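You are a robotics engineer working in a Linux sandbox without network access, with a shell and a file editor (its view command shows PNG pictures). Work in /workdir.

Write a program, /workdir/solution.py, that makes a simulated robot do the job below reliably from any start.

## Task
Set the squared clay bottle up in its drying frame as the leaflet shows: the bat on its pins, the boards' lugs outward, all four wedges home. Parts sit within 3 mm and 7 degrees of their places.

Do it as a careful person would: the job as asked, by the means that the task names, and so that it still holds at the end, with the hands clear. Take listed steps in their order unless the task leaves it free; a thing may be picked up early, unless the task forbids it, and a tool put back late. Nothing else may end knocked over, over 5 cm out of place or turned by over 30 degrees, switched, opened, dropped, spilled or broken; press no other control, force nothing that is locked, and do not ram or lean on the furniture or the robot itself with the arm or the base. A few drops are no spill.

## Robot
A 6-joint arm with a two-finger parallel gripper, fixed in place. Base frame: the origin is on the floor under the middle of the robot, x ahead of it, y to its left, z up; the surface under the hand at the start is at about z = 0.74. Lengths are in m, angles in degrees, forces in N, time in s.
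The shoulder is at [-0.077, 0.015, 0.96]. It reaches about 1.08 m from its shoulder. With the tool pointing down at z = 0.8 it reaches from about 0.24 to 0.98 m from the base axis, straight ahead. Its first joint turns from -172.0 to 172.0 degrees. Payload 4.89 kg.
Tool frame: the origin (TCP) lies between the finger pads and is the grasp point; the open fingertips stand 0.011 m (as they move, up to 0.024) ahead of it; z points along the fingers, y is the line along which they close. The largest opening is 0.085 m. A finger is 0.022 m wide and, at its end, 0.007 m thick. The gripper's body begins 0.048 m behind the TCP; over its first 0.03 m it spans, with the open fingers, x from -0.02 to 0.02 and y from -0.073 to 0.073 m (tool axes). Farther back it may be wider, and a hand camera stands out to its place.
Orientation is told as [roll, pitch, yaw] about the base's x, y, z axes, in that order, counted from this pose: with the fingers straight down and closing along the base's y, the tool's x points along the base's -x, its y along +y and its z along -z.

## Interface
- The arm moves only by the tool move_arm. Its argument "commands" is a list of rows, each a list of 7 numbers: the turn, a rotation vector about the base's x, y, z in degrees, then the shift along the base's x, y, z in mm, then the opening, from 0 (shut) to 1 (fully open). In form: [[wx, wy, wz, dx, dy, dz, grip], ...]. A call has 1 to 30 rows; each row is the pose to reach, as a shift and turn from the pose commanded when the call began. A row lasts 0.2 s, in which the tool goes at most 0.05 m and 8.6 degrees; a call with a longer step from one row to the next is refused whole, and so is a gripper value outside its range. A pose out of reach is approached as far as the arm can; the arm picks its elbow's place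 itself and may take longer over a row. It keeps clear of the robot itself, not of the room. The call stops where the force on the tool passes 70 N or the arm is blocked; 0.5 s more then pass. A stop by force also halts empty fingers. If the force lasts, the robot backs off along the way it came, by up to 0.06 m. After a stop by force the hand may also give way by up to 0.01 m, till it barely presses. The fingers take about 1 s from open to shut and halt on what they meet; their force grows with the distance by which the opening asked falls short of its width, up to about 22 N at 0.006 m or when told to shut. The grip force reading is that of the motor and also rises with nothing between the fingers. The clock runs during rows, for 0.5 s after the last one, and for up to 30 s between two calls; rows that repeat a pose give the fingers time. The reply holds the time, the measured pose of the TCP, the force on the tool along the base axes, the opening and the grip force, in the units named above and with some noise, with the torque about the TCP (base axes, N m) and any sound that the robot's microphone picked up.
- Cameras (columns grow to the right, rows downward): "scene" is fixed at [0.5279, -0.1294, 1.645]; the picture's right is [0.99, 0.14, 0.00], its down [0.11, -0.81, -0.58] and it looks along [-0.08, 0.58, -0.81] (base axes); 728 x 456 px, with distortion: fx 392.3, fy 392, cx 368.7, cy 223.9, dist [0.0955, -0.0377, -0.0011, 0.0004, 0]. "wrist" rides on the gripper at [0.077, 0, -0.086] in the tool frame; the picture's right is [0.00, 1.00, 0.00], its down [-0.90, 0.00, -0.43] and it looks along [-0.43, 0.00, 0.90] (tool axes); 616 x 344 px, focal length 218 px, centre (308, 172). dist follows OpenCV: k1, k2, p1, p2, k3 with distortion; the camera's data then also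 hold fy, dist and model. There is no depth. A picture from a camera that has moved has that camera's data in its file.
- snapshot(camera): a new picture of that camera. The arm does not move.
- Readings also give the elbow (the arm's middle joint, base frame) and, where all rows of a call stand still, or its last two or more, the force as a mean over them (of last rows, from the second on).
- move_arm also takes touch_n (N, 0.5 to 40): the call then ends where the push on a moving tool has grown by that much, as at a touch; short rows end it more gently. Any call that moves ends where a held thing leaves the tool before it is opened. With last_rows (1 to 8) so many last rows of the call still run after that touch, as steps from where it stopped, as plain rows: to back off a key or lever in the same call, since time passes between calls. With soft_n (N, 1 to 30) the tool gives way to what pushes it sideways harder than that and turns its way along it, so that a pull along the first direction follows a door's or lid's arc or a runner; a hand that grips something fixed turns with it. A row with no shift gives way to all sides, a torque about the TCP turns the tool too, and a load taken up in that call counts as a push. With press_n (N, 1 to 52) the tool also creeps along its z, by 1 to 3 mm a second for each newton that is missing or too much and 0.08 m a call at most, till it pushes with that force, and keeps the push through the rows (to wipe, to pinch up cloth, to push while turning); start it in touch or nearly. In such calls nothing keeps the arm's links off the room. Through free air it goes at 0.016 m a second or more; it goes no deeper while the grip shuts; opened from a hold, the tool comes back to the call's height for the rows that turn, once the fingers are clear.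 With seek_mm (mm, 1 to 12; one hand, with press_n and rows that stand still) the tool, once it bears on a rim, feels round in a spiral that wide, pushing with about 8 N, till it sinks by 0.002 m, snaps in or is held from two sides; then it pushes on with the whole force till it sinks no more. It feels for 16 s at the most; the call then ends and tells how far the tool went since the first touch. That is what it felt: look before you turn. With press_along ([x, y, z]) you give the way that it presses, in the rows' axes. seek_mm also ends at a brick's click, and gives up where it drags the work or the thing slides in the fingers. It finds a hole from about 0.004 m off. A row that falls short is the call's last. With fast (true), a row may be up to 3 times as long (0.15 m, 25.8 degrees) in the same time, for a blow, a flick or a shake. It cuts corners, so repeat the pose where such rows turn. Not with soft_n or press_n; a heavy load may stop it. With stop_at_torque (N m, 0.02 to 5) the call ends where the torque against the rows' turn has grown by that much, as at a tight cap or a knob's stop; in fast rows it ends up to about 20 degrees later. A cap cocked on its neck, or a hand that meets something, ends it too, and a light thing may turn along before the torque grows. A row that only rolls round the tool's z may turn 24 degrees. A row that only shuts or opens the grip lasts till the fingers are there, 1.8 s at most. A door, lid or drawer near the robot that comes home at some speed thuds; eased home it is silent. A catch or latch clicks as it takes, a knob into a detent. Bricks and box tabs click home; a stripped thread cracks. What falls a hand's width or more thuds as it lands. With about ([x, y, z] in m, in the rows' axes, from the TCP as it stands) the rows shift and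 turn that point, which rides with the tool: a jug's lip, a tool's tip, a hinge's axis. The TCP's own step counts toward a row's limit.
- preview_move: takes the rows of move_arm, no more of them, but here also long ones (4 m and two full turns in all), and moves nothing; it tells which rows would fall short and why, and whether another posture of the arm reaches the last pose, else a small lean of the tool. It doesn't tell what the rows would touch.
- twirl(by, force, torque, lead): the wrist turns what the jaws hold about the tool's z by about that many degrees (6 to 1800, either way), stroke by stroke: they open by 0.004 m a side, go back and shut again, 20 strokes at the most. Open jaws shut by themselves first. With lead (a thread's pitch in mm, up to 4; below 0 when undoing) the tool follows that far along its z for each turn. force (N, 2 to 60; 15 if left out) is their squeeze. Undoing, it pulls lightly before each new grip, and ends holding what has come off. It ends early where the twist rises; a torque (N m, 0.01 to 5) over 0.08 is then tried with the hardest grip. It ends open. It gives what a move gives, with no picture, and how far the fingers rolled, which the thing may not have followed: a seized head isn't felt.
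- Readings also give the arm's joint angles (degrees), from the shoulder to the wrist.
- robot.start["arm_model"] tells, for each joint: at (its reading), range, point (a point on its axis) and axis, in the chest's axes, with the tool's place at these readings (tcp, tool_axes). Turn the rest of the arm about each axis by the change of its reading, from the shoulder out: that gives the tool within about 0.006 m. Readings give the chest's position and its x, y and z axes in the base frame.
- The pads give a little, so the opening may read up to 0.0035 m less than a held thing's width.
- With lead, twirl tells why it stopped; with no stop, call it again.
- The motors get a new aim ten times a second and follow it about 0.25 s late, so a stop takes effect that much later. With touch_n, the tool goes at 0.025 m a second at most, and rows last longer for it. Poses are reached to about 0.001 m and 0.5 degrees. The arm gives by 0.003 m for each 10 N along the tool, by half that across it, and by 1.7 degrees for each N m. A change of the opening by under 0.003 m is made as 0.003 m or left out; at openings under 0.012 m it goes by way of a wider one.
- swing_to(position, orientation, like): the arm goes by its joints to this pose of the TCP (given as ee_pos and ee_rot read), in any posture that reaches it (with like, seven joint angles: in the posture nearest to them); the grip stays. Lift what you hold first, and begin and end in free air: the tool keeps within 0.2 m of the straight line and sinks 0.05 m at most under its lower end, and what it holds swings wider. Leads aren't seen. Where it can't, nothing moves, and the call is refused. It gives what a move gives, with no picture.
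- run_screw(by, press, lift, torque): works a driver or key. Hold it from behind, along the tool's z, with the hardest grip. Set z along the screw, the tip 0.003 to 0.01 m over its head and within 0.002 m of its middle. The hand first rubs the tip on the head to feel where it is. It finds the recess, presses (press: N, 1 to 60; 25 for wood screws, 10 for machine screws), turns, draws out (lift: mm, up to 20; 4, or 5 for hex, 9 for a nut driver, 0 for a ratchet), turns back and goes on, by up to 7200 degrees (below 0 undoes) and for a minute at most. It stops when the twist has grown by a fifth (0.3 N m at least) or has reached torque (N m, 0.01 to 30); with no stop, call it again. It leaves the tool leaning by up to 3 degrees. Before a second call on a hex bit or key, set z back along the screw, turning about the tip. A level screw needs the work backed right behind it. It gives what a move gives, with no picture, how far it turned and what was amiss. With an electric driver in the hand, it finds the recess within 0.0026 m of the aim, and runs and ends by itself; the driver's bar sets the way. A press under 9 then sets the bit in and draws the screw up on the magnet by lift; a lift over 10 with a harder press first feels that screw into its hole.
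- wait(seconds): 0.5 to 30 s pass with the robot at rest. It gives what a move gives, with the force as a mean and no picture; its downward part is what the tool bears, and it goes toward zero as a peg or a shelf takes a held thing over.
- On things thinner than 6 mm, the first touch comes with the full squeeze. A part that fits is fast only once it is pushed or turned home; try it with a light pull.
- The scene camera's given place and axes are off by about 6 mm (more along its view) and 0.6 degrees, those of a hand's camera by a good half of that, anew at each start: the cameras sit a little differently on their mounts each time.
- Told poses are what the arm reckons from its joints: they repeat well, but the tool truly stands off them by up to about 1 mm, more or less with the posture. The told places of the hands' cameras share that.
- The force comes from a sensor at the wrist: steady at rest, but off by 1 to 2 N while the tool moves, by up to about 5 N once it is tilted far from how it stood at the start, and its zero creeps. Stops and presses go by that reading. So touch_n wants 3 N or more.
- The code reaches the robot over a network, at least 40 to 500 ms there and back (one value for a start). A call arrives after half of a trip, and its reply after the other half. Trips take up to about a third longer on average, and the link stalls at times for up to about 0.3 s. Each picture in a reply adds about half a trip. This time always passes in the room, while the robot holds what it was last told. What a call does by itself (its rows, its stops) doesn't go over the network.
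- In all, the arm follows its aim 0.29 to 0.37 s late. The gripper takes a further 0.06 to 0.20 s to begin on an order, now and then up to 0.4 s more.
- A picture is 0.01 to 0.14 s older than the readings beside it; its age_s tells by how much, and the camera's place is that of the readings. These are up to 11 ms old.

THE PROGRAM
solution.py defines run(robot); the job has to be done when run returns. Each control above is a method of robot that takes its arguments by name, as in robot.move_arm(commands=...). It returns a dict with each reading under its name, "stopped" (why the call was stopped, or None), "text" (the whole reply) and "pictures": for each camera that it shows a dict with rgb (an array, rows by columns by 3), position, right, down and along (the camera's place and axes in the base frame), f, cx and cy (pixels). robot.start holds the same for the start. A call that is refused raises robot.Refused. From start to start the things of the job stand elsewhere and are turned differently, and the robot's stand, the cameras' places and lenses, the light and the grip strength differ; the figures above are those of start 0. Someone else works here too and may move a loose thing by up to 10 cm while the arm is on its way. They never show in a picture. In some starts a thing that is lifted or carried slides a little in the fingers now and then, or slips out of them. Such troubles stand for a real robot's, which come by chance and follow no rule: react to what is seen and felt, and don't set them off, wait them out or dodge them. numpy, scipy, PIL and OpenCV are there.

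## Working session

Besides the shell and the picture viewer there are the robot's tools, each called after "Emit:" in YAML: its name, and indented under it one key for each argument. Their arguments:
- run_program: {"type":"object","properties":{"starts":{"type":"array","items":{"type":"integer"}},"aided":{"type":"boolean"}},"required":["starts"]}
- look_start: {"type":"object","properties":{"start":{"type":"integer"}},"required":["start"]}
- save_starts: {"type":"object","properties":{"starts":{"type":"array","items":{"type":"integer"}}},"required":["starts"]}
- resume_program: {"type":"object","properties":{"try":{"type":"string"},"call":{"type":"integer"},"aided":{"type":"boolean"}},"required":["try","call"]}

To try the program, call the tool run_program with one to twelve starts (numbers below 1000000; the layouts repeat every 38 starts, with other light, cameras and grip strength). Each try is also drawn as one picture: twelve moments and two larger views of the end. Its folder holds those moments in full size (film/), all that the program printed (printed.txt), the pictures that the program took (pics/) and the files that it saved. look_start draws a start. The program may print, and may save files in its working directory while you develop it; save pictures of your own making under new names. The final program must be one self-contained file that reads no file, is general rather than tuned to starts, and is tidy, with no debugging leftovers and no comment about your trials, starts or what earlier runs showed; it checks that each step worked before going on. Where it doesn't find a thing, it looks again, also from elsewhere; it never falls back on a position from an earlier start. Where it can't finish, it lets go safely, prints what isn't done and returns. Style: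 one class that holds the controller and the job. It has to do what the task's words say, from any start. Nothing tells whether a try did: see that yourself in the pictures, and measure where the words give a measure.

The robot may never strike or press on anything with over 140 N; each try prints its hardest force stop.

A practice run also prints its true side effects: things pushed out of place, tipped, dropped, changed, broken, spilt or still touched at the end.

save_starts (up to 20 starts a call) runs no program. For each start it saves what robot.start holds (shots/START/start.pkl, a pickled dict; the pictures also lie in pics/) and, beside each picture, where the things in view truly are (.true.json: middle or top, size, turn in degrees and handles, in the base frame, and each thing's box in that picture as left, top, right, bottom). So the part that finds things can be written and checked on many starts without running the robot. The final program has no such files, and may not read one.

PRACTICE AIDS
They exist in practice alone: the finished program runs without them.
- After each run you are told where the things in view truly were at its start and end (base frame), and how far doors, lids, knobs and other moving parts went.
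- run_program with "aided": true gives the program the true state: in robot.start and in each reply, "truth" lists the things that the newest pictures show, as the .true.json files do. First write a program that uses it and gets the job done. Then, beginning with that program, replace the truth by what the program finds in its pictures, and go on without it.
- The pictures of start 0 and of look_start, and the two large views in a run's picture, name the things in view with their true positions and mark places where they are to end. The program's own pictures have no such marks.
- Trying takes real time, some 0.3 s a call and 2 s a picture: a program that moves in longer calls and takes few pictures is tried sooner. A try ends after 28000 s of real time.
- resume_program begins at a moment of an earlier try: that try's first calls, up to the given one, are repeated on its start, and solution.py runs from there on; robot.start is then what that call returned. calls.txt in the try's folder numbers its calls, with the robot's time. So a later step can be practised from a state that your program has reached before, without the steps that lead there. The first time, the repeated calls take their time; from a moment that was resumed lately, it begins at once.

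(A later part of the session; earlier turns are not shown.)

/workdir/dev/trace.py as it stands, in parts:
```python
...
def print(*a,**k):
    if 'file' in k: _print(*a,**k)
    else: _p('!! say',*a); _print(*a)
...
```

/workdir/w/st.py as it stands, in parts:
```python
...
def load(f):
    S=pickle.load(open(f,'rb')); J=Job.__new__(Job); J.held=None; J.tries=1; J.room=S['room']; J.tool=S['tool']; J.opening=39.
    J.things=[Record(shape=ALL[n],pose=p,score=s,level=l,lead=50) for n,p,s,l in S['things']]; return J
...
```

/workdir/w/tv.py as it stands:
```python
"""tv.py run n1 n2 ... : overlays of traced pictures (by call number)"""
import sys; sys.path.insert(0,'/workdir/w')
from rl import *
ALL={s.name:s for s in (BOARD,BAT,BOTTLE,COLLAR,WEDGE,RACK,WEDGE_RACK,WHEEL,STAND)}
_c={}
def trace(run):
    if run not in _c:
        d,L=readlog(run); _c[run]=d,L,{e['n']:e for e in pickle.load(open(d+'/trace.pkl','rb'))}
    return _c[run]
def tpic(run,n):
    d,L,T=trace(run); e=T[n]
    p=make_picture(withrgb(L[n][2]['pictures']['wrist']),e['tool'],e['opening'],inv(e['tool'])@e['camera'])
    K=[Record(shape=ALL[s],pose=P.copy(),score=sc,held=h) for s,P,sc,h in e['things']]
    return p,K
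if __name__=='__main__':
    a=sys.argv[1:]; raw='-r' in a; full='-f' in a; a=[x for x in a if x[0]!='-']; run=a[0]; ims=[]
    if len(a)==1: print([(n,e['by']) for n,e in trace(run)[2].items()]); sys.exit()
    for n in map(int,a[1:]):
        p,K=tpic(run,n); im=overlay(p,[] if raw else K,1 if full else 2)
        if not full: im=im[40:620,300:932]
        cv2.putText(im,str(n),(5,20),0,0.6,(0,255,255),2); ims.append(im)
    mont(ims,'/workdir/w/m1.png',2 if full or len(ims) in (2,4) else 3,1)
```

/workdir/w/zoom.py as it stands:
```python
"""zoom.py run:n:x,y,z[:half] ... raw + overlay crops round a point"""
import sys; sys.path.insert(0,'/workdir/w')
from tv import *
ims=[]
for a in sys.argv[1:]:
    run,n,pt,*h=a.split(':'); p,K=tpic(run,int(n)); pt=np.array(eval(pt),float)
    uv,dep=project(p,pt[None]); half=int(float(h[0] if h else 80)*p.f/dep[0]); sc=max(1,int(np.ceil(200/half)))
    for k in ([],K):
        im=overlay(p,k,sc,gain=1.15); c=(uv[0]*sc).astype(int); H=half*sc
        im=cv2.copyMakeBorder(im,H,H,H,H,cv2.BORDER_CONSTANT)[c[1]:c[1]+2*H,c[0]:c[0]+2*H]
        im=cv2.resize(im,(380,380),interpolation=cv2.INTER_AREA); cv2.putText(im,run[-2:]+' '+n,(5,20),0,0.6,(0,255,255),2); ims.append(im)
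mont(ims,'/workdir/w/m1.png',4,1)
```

Emit:
run_program:
  starts: [138,239,340,441,542,643]

```text
start 138: the program ran to its end; ended at 1328 s after 585 calls; force stops 0; side effects: none; picture: runs/027_start138/film.png
truly, at the start (base frame, m): slotted bat middle [0.395, 0.681, 0.783], turned -29.0 degrees; squared clay bottle middle [0.781, 0.124, 0.815], turned -149.0 degrees; wooden collar middle [0.822, 0.57, 0.748], turned 71.0 degrees; drying board middle [0.465, 0.405, 0.746], turned 125.0 degrees; drying board middle [0.983, 0.445, 0.746], turned 22.0 degrees; drying board middle [0.614, 0.329, 0.746], turned 7.0 degrees; drying board middle [0.689, 0.471, 0.746], turned -124.0 degrees; red wedge middle [0.216, 0.77, 0.777], turned -48.0 degrees; red wedge middle [0.252, 0.801, 0.777], turned -48.0 degrees; red wedge middle [0.288, 0.833, 0.777], turned -48.0 degrees; red wedge middle [0.323, 0.865, 0.777], turned -48.0 degrees; wedge rack middle [0.275, 0.822, 0.762], turned -48.0 degrees
truly, at the end (base frame, m): slotted bat middle [0.552, 0.551, 0.798], turned -45.0 degrees; squared clay bottle middle [0.552, 0.552, 0.887], turned -45.0 degrees; wooden collar middle [0.552, 0.551, 0.894], turned 135.0 degrees; drying board middle [0.525, 0.578, 0.852], turned -135.0 degrees; drying board middle [0.579, 0.525, 0.852], turned 45.0 degrees; drying board middle [0.579, 0.578, 0.852], turned 135.0 degrees; drying board middle [0.525, 0.525, 0.852], turned -44.0 degrees; red wedge middle [0.52, 0.519, 0.895], turned -44.0 degrees; red wedge middle [0.584, 0.519, 0.895], turned 45.0 degrees; red wedge middle [0.584, 0.583, 0.895], turned 135.0 degrees; red wedge middle [0.519, 0.583, 0.895], turned -135.0 degrees; bat rest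 middle [0.395, 0.681, 0.755], turned -54.0 degrees; leaflet middle [0.641, 0.9, 0.873], turned -54.0 degrees
The drying frame is set up.

start 239: the program ran to its end; ended at 3146 s after 1361 calls; force stops 0; side effects: none; picture: runs/027_start239/film.png
truly, at the start (base frame, m): slotted bat middle [0.508, 0.674, 0.783], turned -32.0 degrees; squared clay bottle middle [0.753, 0.325, 0.815], turned 150.0 degrees; wooden collar middle [0.9, 0.461, 0.748], turned -57.0 degrees; drying board middle [0.486, 0.28, 0.746], turned 156.0 degrees; drying board middle [0.997, 0.299, 0.749], turned -175.0 degrees; drying board middle [0.943, 0.112, 0.746], turned 38.0 degrees; drying board middle [0.747, 0.533, 0.746], turned -68.0 degrees; red wedge middle [0.296, 0.726, 0.777], turned -45.0 degrees; red wedge middle [0.33, 0.76, 0.777], turned -45.0 degrees; red wedge middle [0.364, 0.793, 0.777], turned -45.0 degrees; red wedge middle [0.398, 0.827, 0.777], turned -45.0 degrees
truly, at the end (base frame, m): slotted bat middle [0.587, 0.445, 0.798], turned -45.0 degrees; squared clay bottle middle [0.588, 0.445, 0.887], turned -135.0 degrees; wooden collar middle [0.587, 0.447, 0.894], turned 45.0 degrees; drying board middle [0.614, 0.471, 0.852], turned 135.0 degrees; drying board middle [0.614, 0.419, 0.852], turned 45.0 degrees; drying board middle [0.561, 0.472, 0.852], turned -135.0 degrees; drying board middle [0.561, 0.419, 0.852], turned -45.0 degrees; red wedge middle [0.633, 0.415, 0.819], turned -135.0 degrees; red wedge middle [0.555, 0.413, 0.895], turned -45.0 degrees; red wedge middle [0.82, 0.396, 0.746], turned -98.0 degrees; red wedge middle [0.397, 0.826, 0.777], turned -45.0 degrees; wedge rack middle [0.351, 0.78,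 0.762], turned -45.0 degrees; bat rest middle [0.508, 0.674, 0.755], turned -57.0 degrees
Trying again: a wedge is not where it was.
Trying again: a wedge is not where it was.
Trying again: the wedge has been moved.
Trying again: the fingers didn't get the wedge.
Trying again: a wedge is not where it was.
Trying again: the wedge has been moved.
Trying again: the wedge has been moved.
Trying again: the wedge has been moved.
Trying again: a wedge is not where it was.
Giving up: I can't find every wedge. Not done: wedge 2, wedge 3, wedge 4.

start 340: the program ran to its end; ended at 1154 s after 551 calls; force stops 0; side effects: none; picture: runs/027_start340/film.png
truly, at the start (base frame, m): slotted bat middle [0.348, 0.559, 0.783], turned -27.0 degrees; squared clay bottle middle [0.66, 0.299, 0.815], turned 81.0 degrees; wooden collar middle [0.751, 0.432, 0.748], turned 32.0 degrees; drying board middle [0.942, 0.176, 0.746], turned 12.0 degrees; drying board middle [0.633, 0.127, 0.746], turned 152.0 degrees; drying board middle [0.957, 0.408, 0.746], turned 98.0 degrees; drying board middle [0.441, 0.277, 0.746], turned 78.0 degrees; red wedge middle [0.215, 0.697, 0.777], turned -36.0 degrees; red wedge middle [0.244, 0.736, 0.777], turned -36.0 degrees; red wedge middle [0.272, 0.775, 0.777], turned -36.0 degrees; red wedge middle [0.3, 0.813, 0.777], turned -36.0 degrees; wedge rack middle [0.261, 0.761, 0.762], turned -36.0 degrees
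truly, at the end (base frame, m): slotted bat middle [0.516, 0.445, 0.798], turned -45.0 degrees; squared clay bottle middle [0.515, 0.445, 0.887], turned 136.0 degrees; wooden collar middle [0.516, 0.445, 0.894], turned 45.0 degrees; drying board middle [0.543, 0.472, 0.852], turned 135.0 degrees; drying board middle [0.489, 0.472, 0.852], turned -134.0 degrees; drying board middle [0.542, 0.418, 0.852], turned 46.0 degrees; drying board middle [0.49, 0.418, 0.852], turned -44.0 degrees; red wedge middle [0.484, 0.412, 0.895], turned -45.0 degrees; red wedge middle [0.484, 0.477, 0.895], turned -134.0 degrees; red wedge middle [0.549, 0.413, 0.895], turned 45.0 degrees; red wedge middle [0.548, 0.477, 0.895], turned 135.0 degrees; bat rest middle [0.348, 0.559, 0.755], turned -52.0 degrees
The drying frame is set up.

start 441: the program ran to its end; ended at 239 s after 81 calls; force stops 0; side effects: none; picture: runs/027_start441/film.png
truly, at the start (base frame, m): slotted bat middle [0.377, 0.707, 0.783], turned -51.0 degrees; squared clay bottle middle [0.474, 0.315, 0.815], turned -173.0 degrees; wooden collar middle [0.685, 0.466, 0.748], turned -44.0 degrees; drying board middle [0.842, 0.33, 0.749], turned 138.0 degrees; drying board middle [0.604, 0.267, 0.769], turned -135.0 degrees; drying board middle [0.595, 0.586, 0.746], turned 59.0 degrees; drying board middle [0.813, 0.215, 0.746], turned -43.0 degrees; red wedge middle [0.05, 0.739, 0.777], turned -76.0 degrees; red wedge middle [0.096, 0.751, 0.777], turned -76.0 degrees; red wedge middle [0.143, 0.762, 0.777], turned -76.0 degrees; red wedge middle [0.189, 0.774, 0.777], turned -76.0 degrees
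truly, at the end (base frame, m): slotted bat middle [0.377, 0.707, 0.783], turned -51.0 degrees; squared clay bottle middle [0.474, 0.315, 0.815], turned -173.0 degrees; wooden collar middle [0.685, 0.466, 0.748], turned -44.0 degrees; drying board middle [0.842, 0.33, 0.749], turned 138.0 degrees; drying board middle [0.604, 0.267, 0.769], turned -135.0 degrees; drying board middle [0.595, 0.586, 0.746], turned 59.0 degrees; drying board middle [0.813, 0.215, 0.746], turned -43.0 degrees; red wedge middle [0.05, 0.739, 0.777], turned -76.0 degrees; red wedge middle [0.096, 0.751, 0.777], turned -76.0 degrees; red wedge middle [0.143, 0.762, 0.777], turned -76.0 degrees; red wedge middle [0.189, 0.774, 0.777], turned -76.0 degrees
Giving up: I can't find every board. Not done: bat, board 1, board 2, bottle, board 3, board 4, collar, wedge 1, wedge 2, wedge 3, wedge 4.

start 542: the program ran to its end; ended at 1337 s after 661 calls; force stops 0; side effects: none; picture: runs/027_start542/film.png
truly, at the start (base frame, m): slotted bat middle [0.684, 0.211, 0.783], turned -74.0 degrees; squared clay bottle middle [0.751, -0.007, 0.815], turned 168.0 degrees; wooden collar middle [0.798, -0.168, 0.748], turned 157.0 degrees; drying board middle [0.395, -0.337, 0.798], turned 32.0 degrees; drying board middle [0.468, -0.253, 0.746], turned 18.0 degrees; drying board middle [0.467, -0.17, 0.756], turned 176.0 degrees; drying board middle [0.606, -0.279, 0.746], turned -79.0 degrees; red wedge middle [0.491, 0.385, 0.777], turned -69.0 degrees; red wedge middle [0.535, 0.402, 0.777], turned -69.0 degrees; red wedge middle [0.58, 0.419, 0.777], turned -69.0 degrees; red wedge middle [0.625, 0.435, 0.777], turned -69.0 degrees; wedge rack middle [0.564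, 0.412, 0.762], turned -69.0 degrees
truly, at the end (base frame, m): slotted bat middle [0.579, 0.0, 0.798], turned -90.0 degrees; squared clay bottle middle [0.58, 0.0, 0.887], turned 1.0 degrees; wooden collar middle [0.58, 0.0, 0.894], turned 0.0 degrees; drying board middle [0.617, -0.001, 0.852], turned 90.0 degrees; drying board middle [0.542, 0.0, 0.852], turned -90.0 degrees; drying board middle [0.579, 0.037, 0.852], turned 180.0 degrees; drying board middle [0.579, -0.038, 0.852], turned 0.0 degrees; red wedge middle [0.579, -0.045, 0.895], turned -1.0 degrees; red wedge middle [0.534, 0.001, 0.895], turned -90.0 degrees; red wedge middle [0.625, 0.001, 0.895], turned 90.0 degrees; red wedge middle [0.579, 0.045, 0.895], turned 180.0 degrees; bat rest middle [0.684, 0.211, 0.755], turned -99.0 degrees
Trying again: the bottle slipped out of the fingers.
Trying again: the board slipped out of the fingers.
Trying again: the board slipped out of the fingers.
Trying again: the collar slipped out of the fingers.
The drying frame is set up.

start 643: the program ran to its end; ended at 2293 s after 878 calls; force stops 1, the hardest at 70 N; side effects: none; picture: runs/027_start643/film.png
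truly, at the start (base frame, m): slotted bat middle [0.287, 0.648, 0.783], turned 0.0 degrees; squared clay bottle middle [0.388, 0.32, 0.815], turned 127.0 degrees; wooden collar middle [0.603, 0.504, 0.748], turned -131.0 degrees; drying board middle [0.374, 0.178, 0.746], turned -31.0 degrees; drying board middle [0.553, 0.298, 0.746], turned -37.0 degrees; drying board middle [0.769, 0.062, 0.749], turned -169.0 degrees; drying board middle [0.769, 0.393, 0.746], turned 50.0 degrees; red wedge middle [0.119, 0.752, 0.777], turned -33.0 degrees; red wedge middle [0.146, 0.792, 0.777], turned -33.0 degrees; red wedge middle [0.172, 0.832, 0.777], turned -33.0 degrees; red wedge middle [0.198, 0.872, 0.777], turned -33.0 degrees; wedge rack middle [0.162, 0.817, 0.762], turned -33.0 degrees
truly, at the end (base frame, m): slotted bat middle [0.41, 0.482, 0.798], turned -45.0 degrees; squared clay bottle middle [0.411, 0.482, 0.887], turned -136.0 degrees; wooden collar middle [0.41, 0.482, 0.894], turned -135.0 degrees; drying board middle [0.437, 0.456, 0.852], turned 45.0 degrees; drying board middle [0.437, 0.508, 0.852], turned 134.0 degrees; drying board middle [0.384, 0.456, 0.852], turned -45.0 degrees; drying board middle [0.383, 0.509, 0.852], turned -135.0 degrees; red wedge middle [0.378, 0.513, 0.895], turned -135.0 degrees; red wedge middle [0.378, 0.45, 0.895], turned -45.0 degrees; red wedge middle [0.443, 0.514, 0.895], turned 136.0 degrees; red wedge middle [0.442, 0.45, 0.895], turned 45.0 degrees; bat rest middle [0.287, 0.648, 0.755], turned -25.0 degrees
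Trying again: the bottle slipped out of the fingers.
Trying again: a board is not where it was.
Trying again: something hangs on the board.
Trying again: the wedge slipped out of the fingers.
Trying again: the wedge slipped out of the fingers.
The drying frame is set up.
```

```bash
cd /workdir; cut -c1-700 runs/027_start441/trace.txt; echo; awk '/===== wedge 1/{p=1} p' runs/027_start239/trace.txt | cut -c1-150 | head -130
```

```text
[28 t53] found wheel[445, 516, 769] 0.52 L0 t0, bat[378, 706, 783] 0.66 Linf t0, bottle[474, 314, 815] 0.52 Linf t0, collar[684, 465, 748] 0.60 Linf t0, board rack[713, 296, 753] 0.62 Linf t0, board[595, 585, 746] 0.63 L194 t84, board[812, 214, 746] 0.65 L237 t84, board[604, 266, 770] 0.60 L40 t68~, wedge[143, 762, 776] 0.42 L8 t0, wedge[51, 739, 776] 0.48 L20 t0, wedge[97, 751, 776] 0.38 L4 t0, wedge[190, 774, 776] 0.35 L4 t0, stand[378, 706, 755] 0.00 L0 t0, wedge rack[127, 758, 761] 0.43 L0 t0 | missing [('board', 1)]
[54 t127] found stand[378, 706, 755] 0.00 L0 t0 | missing [('board', 1)]
[80 t207] found stand[378, 706, 755] 0.00 L0 t0 | missing [('board', 1)]
[80 t207] !! say Giving up: I can't find every board. Not done: bat, board 1, board 2, bottle, board 3, board 4, collar, wedge 1, wedge 2, wedge 3, wedge 4.
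[81 t239] end; real 300 s, cpu 160 s, pictures 37, MB 479

[522 t1336] ===== wedge 1
[528 t1350] refit True wedge[331, 759, 776] 0.58 L1 t0 moved (-0.0 0.2 0.0 | -0.0 0.0 1.9)
[528 t1350] take wedge cost 6.0 to collar grasp (0.0 13.0 27.5 | 127.3 127.3 0.0) out 1
[531 t1358]   there 0.66 n99 of 0.58 
[533 t1364]   there 0.65 n99 of 0.58 
[537 t1373]   weight 0.08 
[545 t1388]   hold same 0.46 slid 0.50 (-0.9 4.8 1.4 | 11.1 1.9 -1.7) chg (0.8 0.1 -0.1 | 0.0 -1.8 1.2) w28.1 
[547 t1392]   kept 0.86 of 55 
[549 t1396]   feel () left 38.6 !!
[550 t1398]   insert collar 1 False short 70.3 !!
[556 t1405]   hold same 0.47 slid 0.52 (-1.0 4.2 0.5 | 12.5 1.9 -1.6) chg (0.0 0.0 -0.0 | 0.0 0.1 0.3) w28.1 
[558 t1409]   kept 0.90 of 55 
[560 t1413]   feel () left 38.7 !!
[562 t1417]   feel () left 38.5 !!
[564 t1421]   feel () left 38.4 !!
[565 t1423]   insert collar 3 False short 70.4 !!
[571 t1430]   hold same 0.47 slid 0.53 (-0.9 4.8 1.1 | 12.0 1.9 -1.1) chg (-0.0 0.0 -0.0 | 0.0 0.0 0.1) w28.1 
[573 t1434]   kept 0.95 of 55 
[575 t1438]   feel () left 38.6 !!
[577 t1442]   feel () left 38.8 !!
[579 t1446]   feel () left 38.6 !!
[581 t1450]   feel () left 38.4 !!
[583 t1455]   feel () left 38.8 !!
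[584 t1456]   insert collar 5 False short 69.4 !!
[590 t1463]   hold same 0.46 slid 0.51 (-1.0 4.2 0.5 | 12.4 1.9 -1.6) chg (0.0 -0.0 0.0 | -0.0 -0.1 0.0) w28.1 
[592 t1468]   kept 0.88 of 55 
[594 t1472]   feel () left 38.5 !!
[596 t1476]   feel () left 38.8 !!
[598 t1480]   feel () left 38.8 !!
[600 t1483]   feel () left 38.4 !!
[602 t1488]   feel () left 38.5 !!
[605 t1499]   insert collar 11 True short 1.4 
[611 t1510] confirm bat 0.0d/0.3 s0.55  
[611 t1510] confirm collar 0.1d/1.1 s0.61  
[611 t1510] confirm wedge 1 40.7d/22.2 s0.39 !! RIVAL !!
[611 t1510] ===== wedge 1
[617 t1525] refit False wedge[538, 425, 896] 0.39 L1 t41~ moved (-0.0 -0.0 0.0 | -0.0 -0.0 -0.0)
[617 t1525] !! lose wedge[538, 425, 896] 0.39 L1 t41~
[617 t1525] !! say Trying again: a wedge is not where it was.
[617 t1525] !! search [538. 425. 770.]
[624 t1542] found wedge[537, 393, 819] 0.56 L49 t90~ | missing []
[629 t1558] refit True wedge[536, 393, 818] 0.55 L75 t90~ moved (-0.2 -0.2 -0.0 | 0.1 0.0 -1.1)
[629 t1558] ===== wedge 1
[633 t1568] refit True wedge[537, 393, 818] 0.55 L74 t90~ moved (0.0 -0.2 -0.1 | -0.1 -0.0 -0.5)
[633 t1568] take wedge cost 7.2 to wedge rack grasp (0.0 21.0 30.6 | 100.8 100.8 -41.8) out 1
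[637 t1580]   there 0.66 n151 of 0.55 
[639 t1586]   there 0.62 n141 of 0.55 
[643 t1595]   weight 0.46 
[651 t1610]   hold same 0.54 slid 0.66 (-0.1 -2.1 -1.0 | 1.6 -0.4 -0.8) chg (-0.2 -2.1 -1.3 | 1.7 -0.4 -1.0) w28.1 !! SLID
[653 t1615]   kept 0.66 of 92 
[655 t1619]   feel () left 33.8 !!
[656 t1621]   insert wedge rack 1 False short 65.8 !!
[658 t1624]   kept 0.63 of 100 
[660 t1628]   feel () left 34.8 !!
[661 t1630]   insert wedge rack 1 False short 65.4 !!
[667 t1636]   hold same 0.53 slid 0.63 (-0.1 -2.4 -0.9 | 1.1 -0.3 -0.5) chg (-0.1 -2.4 -1.0 | 1.1 -0.4 -0.7) w28.1 !! SLID
[669 t1641]   kept 0.76 of 91 
[671 t1645]   feel () left 33.9 !!
[673 t1650]   feel () left 33.8 !!
[675 t1654]   feel () left 33.8 !!
[676 t1656]   insert wedge rack 3 False short 66.0 !!
[678 t1659]   kept 0.64 of 92 
[680 t1663]   feel () left 34.8 !!
[682 t1667]   feel () left 34.6 !!
[684 t1672]   feel () left 34.6 !!
[685 t1673]   insert wedge rack 3 False short 65.7 !!
[691 t1680]   hold same 0.56 slid 0.64 (-0.0 -2.2 -0.8 | 1.4 -0.2 -0.2) chg (-0.1 -2.2 -0.9 | 1.4 -0.1 -0.5) w28.1 !! SLID
[693 t1684]   kept 0.71 of 91 
[695 t1689]   feel () left 34.0 !!
[697 t1693]   feel () left 33.8 !!
[699 t1698]   feel () left 34.0 !!
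[701 t1702]   feel () left 34.0 !!
[703 t1706]   feel () left 33.6 !!
[704 t1708]   insert wedge rack 5 False short 66.1 !!
[706 t1712]   kept 0.64 of 92 
[708 t1716]   feel () left 34.5 !!
[710 t1720]   feel () left 34.6 !!
[712 t1724]   feel () left 34.6 !!
[714 t1729]   feel () left 34.5 !!
[716 t1733]   feel () left 34.6 !!
[717 t1735]   insert wedge rack 5 False short 66.1 !!
[723 t1741]   hold same 0.58 slid 0.65 (-0.0 -2.1 -0.7 | 1.4 -0.1 -0.0) chg (-0.1 -2.1 -0.8 | 1.4 -0.0 -0.1) w28.1 !! SLID
[725 t1746]   kept 0.71 of 91 
[727 t1750]   feel () left 34.0 !!
[729 t1754]   feel () left 33.5 !!
[731 t1759]   feel () left 33.9 !!
[733 t1763]   feel () left 33.7 !!
[735 t1768]   feel () left 33.7 !!
[737 t1772]   feel () left 33.9 !!
[739 t1777]   feel () left 33.7 !!
[741 t1782]   feel () left 33.8 !!
[743 t1788]   feel () left 33.9 !!
[745 t1793]   feel () left 33.8 !!
[748 t1805]   insert wedge rack 11 True short -4.0 
[750 t1808] ===== wedge 1
[755 t1818] refit True wedge[330, 758, 776] 0.61 L40 t0 moved (-0.4 -4.2 -3.8 | -0.0 0.1 1.2)
[755 t1818] take wedge cost 5.2 to collar grasp (0.0 13.0 27.5 | 127.3 127.3 0.0) out 1
[758 t1825]   there 0.60 n99 of 0.61 
[760 t1831]   there 0.66 n96 of 0.61 
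[764 t1839]   weight 0.90 
[772 t1855]   hold same 0.44 slid 0.47 (0.1 -0.4 -0.2 | -1.0 -0.2 0.3) chg (0.8 0.1 -0.1 | 0.0 -1.7 1.2) w28.1 
[774 t1859]   kept 0.86 of 54 
[776 t1863]   feel () left 39.0 !!
[777 t1864]   insert collar 1 False short 69.7 !!
[783 t1871]   hold same 0.46 slid 0.50 (-1.1 4.2 -1.7 | 10.5 1.9 -1.5) chg (0.1 0.0 -0.1 | -0.0 -0.1 0.2) w28.1 
[785 t1875]   kept 0.84 of 55 
[787 t1879]   feel () left 39.0 !!
[789 t1883]   feel () left 38.7 !!
[791 t1887]   feel () left 38.9 !!
[792 t1889]   insert collar 3 False short 70.0 !!
[798 t1896]   hold same 0.45 slid 0.49 (-1.1 3.9 -2.2 | 10.7 1.9 -1.5) chg (0.0 0.0 -0.0 | -0.0 0.1 0.1) w28.1 
[800 t1900]   kept 0.84 of 55 
[802 t1904]   feel () left 38.9 !!
[804 t1908]   feel () left 38.9 !!
[806 t1912]   feel () left 38.8 !!
[808 t1916]   feel () left 38.8 !!
[810 t1920]   feel () left 38.7 !!
[811 t1922]   insert collar 5 False short 70.1 !!
[817 t1929]   hold same 0.46 slid 0.48 (-1.2 3.9 -2.2 | 10.7 2.1 -1.4) chg (0.0 -0.0 -0.0 | -0.0 -0.1 0.1) w28.1 
[819 t1933]   kept 0.95 of 55 
[821 t1937]   feel () left 38.7 !!
[823 t1941]   feel () left 39.0 !!
[825 t1945]   feel () left 38.9 !!
[827 t1949]   feel () left 39.0 !!
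[829 t1953]   feel () left 38.9 !!
[832 t1964]   insert collar 11 True short 1.1 
[838 t1976] confirm bat 0.1d/0.5 s0.62  
[838 t1976] confirm collar 0.1d/1.4 s0.60  
[838 t1976] confirm wedge 1 20.0d/15.6 s0.42 !! RIVAL !!
[838 t1976] ===== wedge 1
```

```bash
cd /workdir; head -1 runs/027_start239/trace.txt | grep -o "wedge[^,]*, [^,]*, [^,]*" | tr '\n' ';'; python - <<'E'
import pickle
P=pickle.load(open('runs/027_start239/trace.pkl','rb'))
print([(p['n'],p['by']) for p in P if p['n']<30 or 520<p['n']<550])
E
R=027_start239; python w/zoom.py $R:525:345,775,780:125 $R:528:345,775,780:125 $R:531:331,759,785:50 $R:533:331,759,785:40; cp w/m1.png w/m2.png; python w/tv.py $R 543 545
```

```text
wedge[331, 759, 776] 0.44 L16 t0;wedge[365, 792, 776] 0.39 L25 t0;wedge[297, 725, 776] 0.36 L13 t0;wedge[399, 826, 776] 0.38 L31 t0;wedge rack[344, 772, 762] 0.41 L0 t0 | missing [];[(3, 'add_missing'), (6, 'add_missing'), (8, 'add_missing'), (10, 'add_missing'), (12, 'add_missing'), (14, 'add_missing'), (16, 'add_missing'), (18, 'add_missing'), (20, 'add_missing'), (22, 'add_missing'), (24, 'add_missing'), (26, 'add_missing'), (28, 'add_missing'), (522, 'notice_moves'), (525, 'refit'), (528, 'refit'), (531, 'has_moved'), (533, 'has_moved'), (541, 'check_anchor'), (543, 'check_anchor'), (545, 'check_anchor'), (547, 'edges_kept')]
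```

View /workdir/w/m2.png

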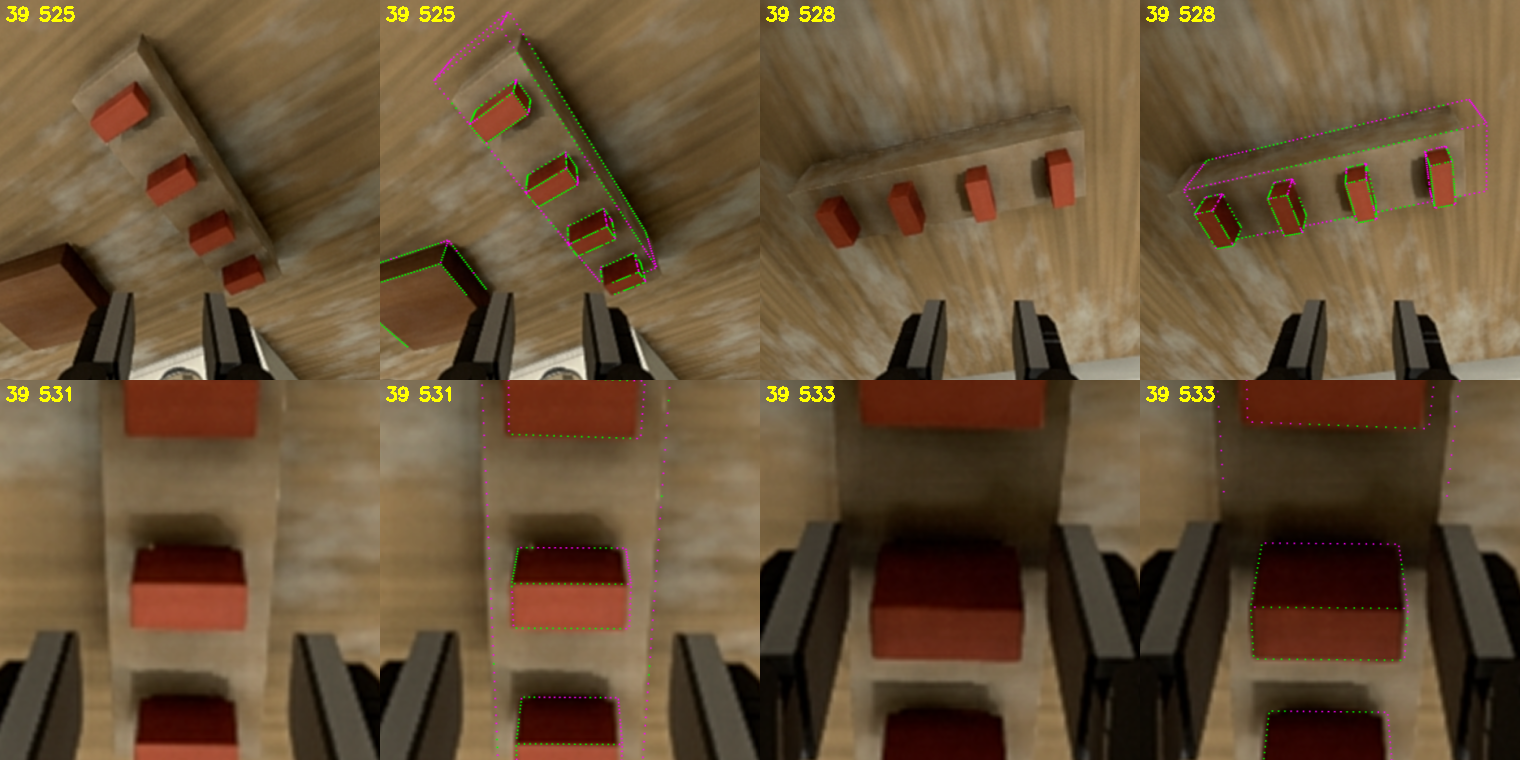

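View /workdir/w/m1.png

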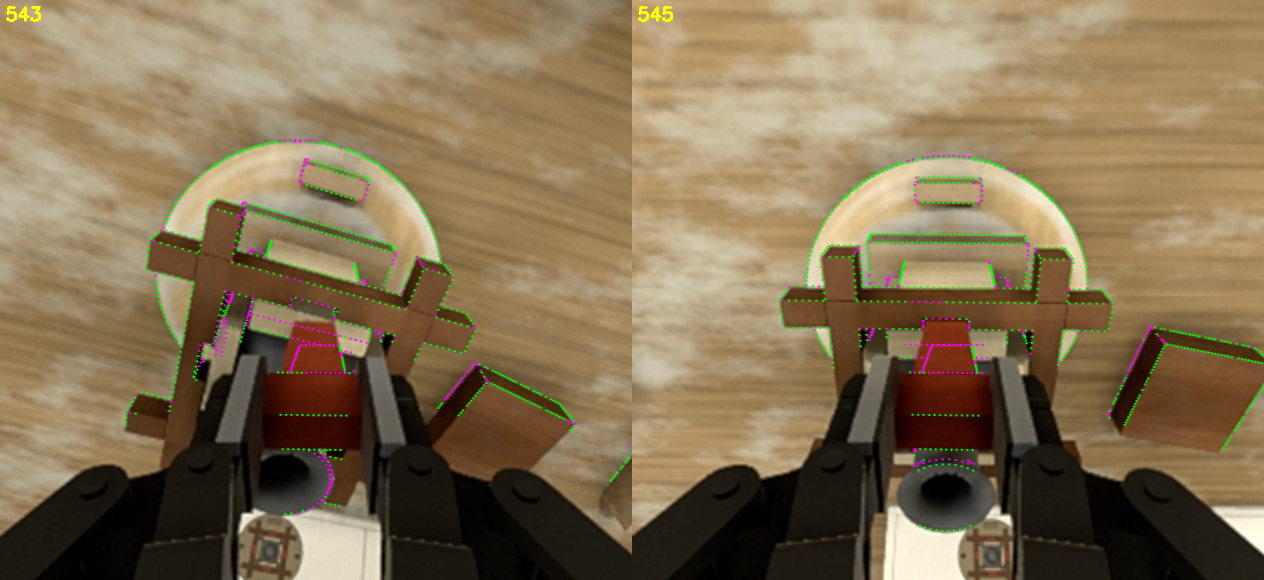

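```bash
cd /workdir && wc -l src/*.py && cat src/a_base.py
```

```text
  279 src/a_base.py
  130 src/b_camera.py
  135 src/c_fit.py
  333 src/d_find.py
  304 src/e_plan.py
  676 src/f_job.py
 1857 total
"""Sets the squared clay bottle up in its drying frame.

Order of work, as on the leaflet: bat, two boards, bottle, two boards, collar, four wedges.
Everything is found with the wrist camera, by fitting the parts' edges to its pictures.
Each move is: look closely, grip, see how the part sits in the fingers, feel it home, and look whether it is there.
Boards that lie on the table are first stood up in their rack. What has been moved or has slipped is looked for again.
Lengths are in mm, angles in degrees, poses are 4 x 4 matrices in the robot's base frame.
"""
from contextlib import suppress
from functools import lru_cache
from itertools import cycle, islice, product
from types import SimpleNamespace as Record

import cv2
import numpy as np
from numpy.linalg import inv, norm
from scipy.optimize import least_squares
from scipy.spatial import ConvexHull
from scipy.spatial.transform import Rotation

TABLE, STAND_TOP = 740.0, 770.0
UP = np.array([0.0, 0.0, 1.0])


# ---------------------------------------------------------------- poses

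def frame(axes, origin):
    pose = np.eye(4)
    pose[:3, :3], pose[:3, 3] = axes, origin
    return pose


def shift(x=0.0, y=0.0, z=0.0):
    return frame(np.eye(3), (x, y, z))


def turn(x=0.0, y=0.0, z=0.0):
    """The pose that is turned by this rotation vector."""
    return frame(cv2.Rodrigues(np.radians([float(x), float(y), float(z)]))[0], 0.0)


def placed(pose, points):
    """Points of a pose's own frame, seen from outside it. Takes a stack of poses too."""
    return points @ np.swapaxes(pose[..., :3, :3], -1, -2) + pose[..., None, :3, 3]


def unit(vectors):
    return vectors / (norm(vectors, axis=-1, keepdims=True) + 1e-12)


def bearing(vector):
    return np.degrees(np.arctan2(vector[1], vector[0]))


def polar(radius, azimuth, z=TABLE):
    return np.array([radius * np.cos(np.radians(azimuth)), radius * np.sin(np.radians(azimuth)), z])


def difference(start, end):
    """The turn and the shift, along the base's axes, that lead from one pose to another."""
    spin = Rotation.from_matrix(end[:3, :3] @ start[:3, :3].T).as_rotvec(degrees=True)
    return spin, end[:3, 3] - start[:3, 3]


def apart(start, end):
    """Angle and distance between two poses."""
    return tuple(norm(part) for part in difference(start, end))


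def line(start, end, step, angle=7.5):
    """Evenly spaced poses after start, up to end."""
    spin, way = difference(start, end)
    count = int(np.ceil(max(norm(way) / step, norm(spin) / angle, 1e-6)))
    return [frame(turn(*spin * share)[:3, :3] @ start[:3, :3], start[:3, 3] + way * share)
            for share in np.arange(1, count + 1) / count]


def polyline(corners, step, angle=7.5):
    return [pose for start, end in zip(corners, corners[1:]) for pose in line(start, end, step, angle)]


# ---------------------------------------------------------------- the arm

DOWN = turn(y=180)
SHOULDER = np.array([60.0, 0.0, 960.0])
UPPER_ARM, FOREARM, SIDE_STEP, WRIST_STEP, HAND = 425.0, 392.0, 134.0, 100.0, 242.0
JOINT_LOW = np.array([-165.0, -14.0, 14.0, -62.0, 20.0, -174.0])
JOINT_HIGH = np.array([165.0, 108.0, 157.0, 250.0, 150.0, 174.0])
FULLY_OPEN = 85.0


def posture(tools):
    """Inverse kinematics, elbow up, for a stack of tool poses."""
    tools = np.asarray(tools).reshape(-1, 4, 4)
    x, y, z, tcp = (tools[:, :3, k] for k in range(4))
    wrist = tcp - HAND * z - SHOULDER
    reach = np.maximum(np.hypot(wrist[:, 0], wrist[:, 1]), SIDE_STEP)
    swing = np.arctan2(wrist[:, 1], wrist[:, 0]) - np.arcsin(SIDE_STEP / reach)
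    ahead = np.stack([np.cos(swing), np.sin(swing), 0 * swing], 1)
    left = np.cross(UP, ahead)
    link = unit(np.cross(z, left))
    knee = wrist - WRIST_STEP * link
    out, high = (knee * ahead).sum(1), knee[:, 2]
    cosine = np.clip((out ** 2 + high ** 2 - UPPER_ARM ** 2 - FOREARM ** 2) / (2 * UPPER_ARM * FOREARM), -1, 1)
    bend = np.arccos(cosine)
    lean = np.arctan2(out, high) - np.arctan2(FOREARM * np.sin(bend), UPPER_ARM + FOREARM * cosine)
    pitch = np.arctan2(-link[:, 2], (link * ahead).sum(1))
    side = np.arccos(np.clip((z * left).sum(1), -1, 1))
    roll = np.arctan2((link * y).sum(1), -(link * x).sum(1))
    joints = np.degrees(np.stack([swing, lean, bend, lean + bend - pitch, side, roll], 1))
    elbow = UPPER_ARM * (np.sin(lean)[:, None] * ahead + np.cos(lean)[:, None] * UP)
    cuff = knee - SIDE_STEP * left
    spine = [wrist + 90 * z, wrist + 45 * z, wrist, wrist - 15 * z, (wrist + knee) / 2, knee, knee - 12 * link,
             (knee + cuff) / 2, cuff] + [cuff + (elbow - cuff) * share for share in (0.15, 0.3, 0.5)]
    return Record(slack=np.minimum(joints - JOINT_LOW, JOINT_HIGH - joints).min(1),
                  angles=np.degrees(np.stack([swing, pitch, side, roll], 1)), spine=np.stack(spine, 1) + SHOULDER)


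def tool_axes(swing, pitch, side, roll):
    """The tool's axes for the four angles that posture() gives."""
    return (turn(z=swing) @ turn(y=pitch) @ turn(x=90 - side) @ DOWN @ turn(z=roll))[:3, :3]


def arc(start, end, bow=0.0):
    """Poses from start to end, round the base, that keep the wrist's joints within their ranges."""
    angles = posture([start, end]).angles
    radii = [norm(pose[:2, 3]) for pose in (start, end)]
    azimuths = [bearing(pose[:2, 3]) for pose in (start, end)]
    length = norm(end[:3, 3] - start[:3, 3]) + 2 * abs(bow)
    count = int(np.ceil(max(length / 12, np.abs(angles[1] - angles[0]).sum() / 4, 1)))
    poses = []
    for share in np.arange(1, count + 1) / count:
        def mix(a, b):
            return a + (b - a) * share
        spot = polar(mix(*radii) + bow * np.sin(np.pi * share), mix(*azimuths), mix(start[2, 3], end[2, 3]))
        poses.append(frame(tool_axes(*mix(*angles)), spot))
    return poses


def fingertip(opening):
    """How far the fingertips stand ahead of the TCP."""
    return float(np.interp(opening, [0, 13, 28, 42, 54, 60, 72, 85], [23.9, 24, 23.5, 22.2, 19.9, 18.9, 15.5, 10.7]))


def box(x0, x1, y0, y1, z0, z1):
    return np.array(list(product((x0, x1), (y0, y1), (z0, z1))), float)


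def finger_boxes(opening):
    half, tip = opening / 2, fingertip(opening)
    one = [box(-11, 11, half, half + 7.5, tip - 39, tip),
           box(-10, 10, half + 5, half + 13.5, tip - 39, tip - 7),
           box(-10, 10, half + 5, half + 24, tip - 45, tip - 30),
           box(-20, 20, half - 6, half + 38, tip - 60, tip - 39),
           box(-20, 20, 20, min(73, half + 46), -90, tip - 55)]
    return one + [corners * [1, -1, 1] for corners in one]


@lru_cache(None)
def hand_points(opening):
    """Points on the skin of the fingers, the gripper's body and its cameras, in the tool's frame."""
    rigid = [box(-20, 20, -25, 25, -90, -48), box(-34, 34, -34, 34, -150, -85),
             box(62, 99, -22, 22, -114, -76), box(34, 62, -15, 15, -125, -100), box(-52, -30, -17, 17, -120, -72)]
    points = []
    for corners in finger_boxes(opening) + rigid:
        low, high = corners.min(0), corners.max(0)
        pitch = 7.5 if high[2] > 0 else 16
        grid = np.array(list(product(*(np.linspace(a, b, int(np.ceil((b - a) / pitch)) + 1)
                                       for a, b in zip(low, high)))))
        on_faces = (np.isclose(grid, low) | np.isclose(grid, high)).sum(1)
        points.append(grid[(on_faces > 1) | np.isclose(grid[:, 2], high[2])])
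    return np.concatenate(points)


# ---------------------------------------------------------------- the parts' shapes

def ring(radius, z, x=0.0, sides=24):
    angles = (np.arange(sides) + 0.5) * 2 * np.pi / sides
    radius = radius / np.cos(np.pi / sides)
    return np.stack([x + radius * np.cos(angles), radius * np.sin(angles), np.full(sides, float(z))], 1)


def drum(radius, z0, z1, top_radius=None, x=0.0, sides=24):
    return np.concatenate([ring(radius, z0, x, sides), ring(top_radius or radius, z1, x, sides)])


def oblong(x0, x1, y0, y1, z):
    return np.array([[x0, y0, z], [x1, y0, z], [x1, y1, z], [x0, y1, z]], float)


def squircle(half, power, z):
    points = ring(1.0, z, sides=32)
    points[:, :2] *= half / norm(points[:, :2], power, axis=1, keepdims=True)
    return points


def depth_in(shape, points):
    """Distance of points from a shape, negative inside it; a little short off its corners."""
    return np.maximum.reduceat(shape.planes[:, :3] @ points.T + shape.planes[:, 3:], shape.first).min(0)


def make_shape(name, solids, marks=(), unseen=(), pitch=3.0, crease=0.8):
    """A rigid body of convex solids, with points along its edges. Marks are outlines on level faces."""
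    planes, edges = [], []
    for index, corners in enumerate([*solids, *unseen]):
        hull = ConvexHull(corners)
        planes.append(np.unique(hull.equations.round(5), axis=0))
        for face, others in enumerate(hull.neighbors if index < len(solids) else ()):
            for k, other in enumerate(others):
                normals = hull.equations[[face, other], :3]
                if other > face and normals[0] @ normals[1] < 0.9995:
                    edges.append((*corners[np.delete(hull.simplices[face], k)], *normals, False))
    edges += [(a, b, UP, UP, True) for loop in marks for a, b in zip(loop, np.roll(loop, -1, 0))]
    shape = Record(name=name, solids=list(solids), pitch=pitch,
                   planes=np.concatenate(planes), first=np.cumsum([0] + [len(p) for p in planes[:-1]]))
    samples = []
    for a, b, one, other, mark in edges:
        count = max(1, round(norm(b - a) / pitch))
        samples += [(a + (b - a) * (k + 0.5) / count, unit(b - a), one, other, [mark] * 3) for k in range(count)]
    samples = np.random.default_rng(0).permutation(np.array(samples, float))
    points, along, one, other, mark = samples.transpose(1, 0, 2)
    mark = mark[:, 0] > 0
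    out, across = unit(one + other), unit(one - other)
    free = [depth_in(shape, points + 0.3 * (out + sign * 1.6 * across)) > 0 for sign in (1, -1)]
    covered = depth_in(shape, points + 0.3 * out) < 0
    keep = mark | np.where(covered, free[0] != free[1], free[0] & free[1])
    lift = 0.4 * np.where(covered[:, None], np.where(free[0][:, None], across, -across), out)
    shape.points, shape.along, shape.one, shape.other = points[keep], along[keep], one[keep], other[keep]
    shape.lifted = (points + lift)[keep]
    shape.sharp = (mark | ((one * other).sum(1) < crease))[keep]
    everything = np.concatenate([*solids, *unseen])
    shape.low, shape.high = everything.min(0), everything.max(0)
    shape.middle = (shape.low + shape.high) / 2
    shape.radius = norm(everything - shape.middle, axis=1).max()
    between = (shape.points + np.roll(shape.points, 1, 0)) / 2
    shape.inner = between[np.argsort(depth_in(shape, between))[:40]]
    return shape


def section(half_width, y0, y1, z):
    return oblong(-half_width, half_width, y0, y1, z)


PIN_RADIUS, SLOT_RADIUS, SLOT_DEPTH, BAT_HEIGHT = 85.0, 33.9, 18.0, 27.0
BOARD_WIDTH, BOARD_HEIGHT, LUG_TOP = 54.0, 116.0, 92.0
COLLAR_HEIGHT, HEAD_HEIGHT, BOTTLE_HEIGHT = 16.0, 20.0, 150.0
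RACK_SLOTS, RACK_FLOOR = (-78.0, -26.0, 26.0, 78.0), 8.0
WEDGE_SLOTS, WEDGE_RACK_HEIGHT = (-72.0, -24.0, 24.0, 72.0), 44.0

# A board's origin is the middle of its foot, a wedge's the top of its blade; both have y outward.
BOARD = make_shape("board", [
    np.concatenate([section(25.5, -3.5, 3.5, 0), section(27, -5, 5, 2.5), section(27, -5, 5, 108),
                    section(27, -5, 1.75, 115.6)]),
    box(15, 26, 5, 13, 83, 91.6), box(-26, -15, 5, 13, 83, 91.6)], pitch=2.5, crease=0.9)
WEDGE = make_shape("wedge", [box(-14, 14, 0.2, 12.4, -0.3, 19.5),
                             np.concatenate([section(10.2, 0.2, 6.4, -0.3), section(7.75, 0, 1.4, -34.8)])], pitch=1.5)
COLLAR = make_shape("collar", [placed(turn(z=90 * k), box(*sides, 0, COLLAR_HEIGHT)) for k in range(4) for sides in (
    (45.15, 53.5, -74, 74), (39.7, 45.15, 10.6, 74), (39.7, 45.15, -74, -10.6))])
BOTTLE = make_shape("bottle", [
    np.concatenate([squircle(26, 6, 0), squircle(28, 6, 4), squircle(28, 6, 88), squircle(21, 2.5, 106),
                    ring(13, 121)]),
    drum(13, 121, 140),
    np.concatenate([ring(13, 140), ring(17.5, 146), ring(18.2, 147.7), ring(17.5, 149.3), ring(15.8, BOTTLE_HEIGHT)])],
    pitch=2.5)
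# The bat's origin is the top of its plinth; its holes, and the wheel's pins, lie on the x axis.
BAT = make_shape(
    "bat",
    [drum(100, -BAT_HEIGHT, -SLOT_DEPTH, sides=64), box(-51, 51, -51, 51, -SLOT_DEPTH, 0),
     box(-20, 20, 76, 88, -SLOT_DEPTH, -0.5), box(-20, 20, -88, -76, -SLOT_DEPTH, -0.5)],
    marks=[mark for side in (1, -1) for mark in (
        oblong(side * 28.45, side * 39.3, -27.7, 27.7, 0), ring(6.1, -SLOT_DEPTH, side * PIN_RADIUS))])
PINS = make_shape("pins", [drum(4.8, 0, 14.5, 2.6, side * PIN_RADIUS, 16) for side in (1, -1)], pitch=1.0)
WHEEL = make_shape("wheel", [drum(97.6, -10, 0, sides=64), *PINS.solids], unseen=[drum(60, -45, -10, sides=12)],
                   pitch=1.5)
STAND = make_shape("stand", [box(-50, 50, -50, 50, 0, STAND_TOP - TABLE)])
RACK = make_shape("board rack", [box(-38, 38, -100, 100, 0, 26)],
                  marks=[section(28, y - 5.8, y + 5.8, 26) for y in RACK_SLOTS])
WEDGE_RACK = make_shape("wedge rack", [box(-22, 22, -95, 95, 0, WEDGE_RACK_HEIGHT)],
                        marks=[section(10.4, y, y + 6.3, WEDGE_RACK_HEIGHT) for y in WEDGE_SLOTS])
```

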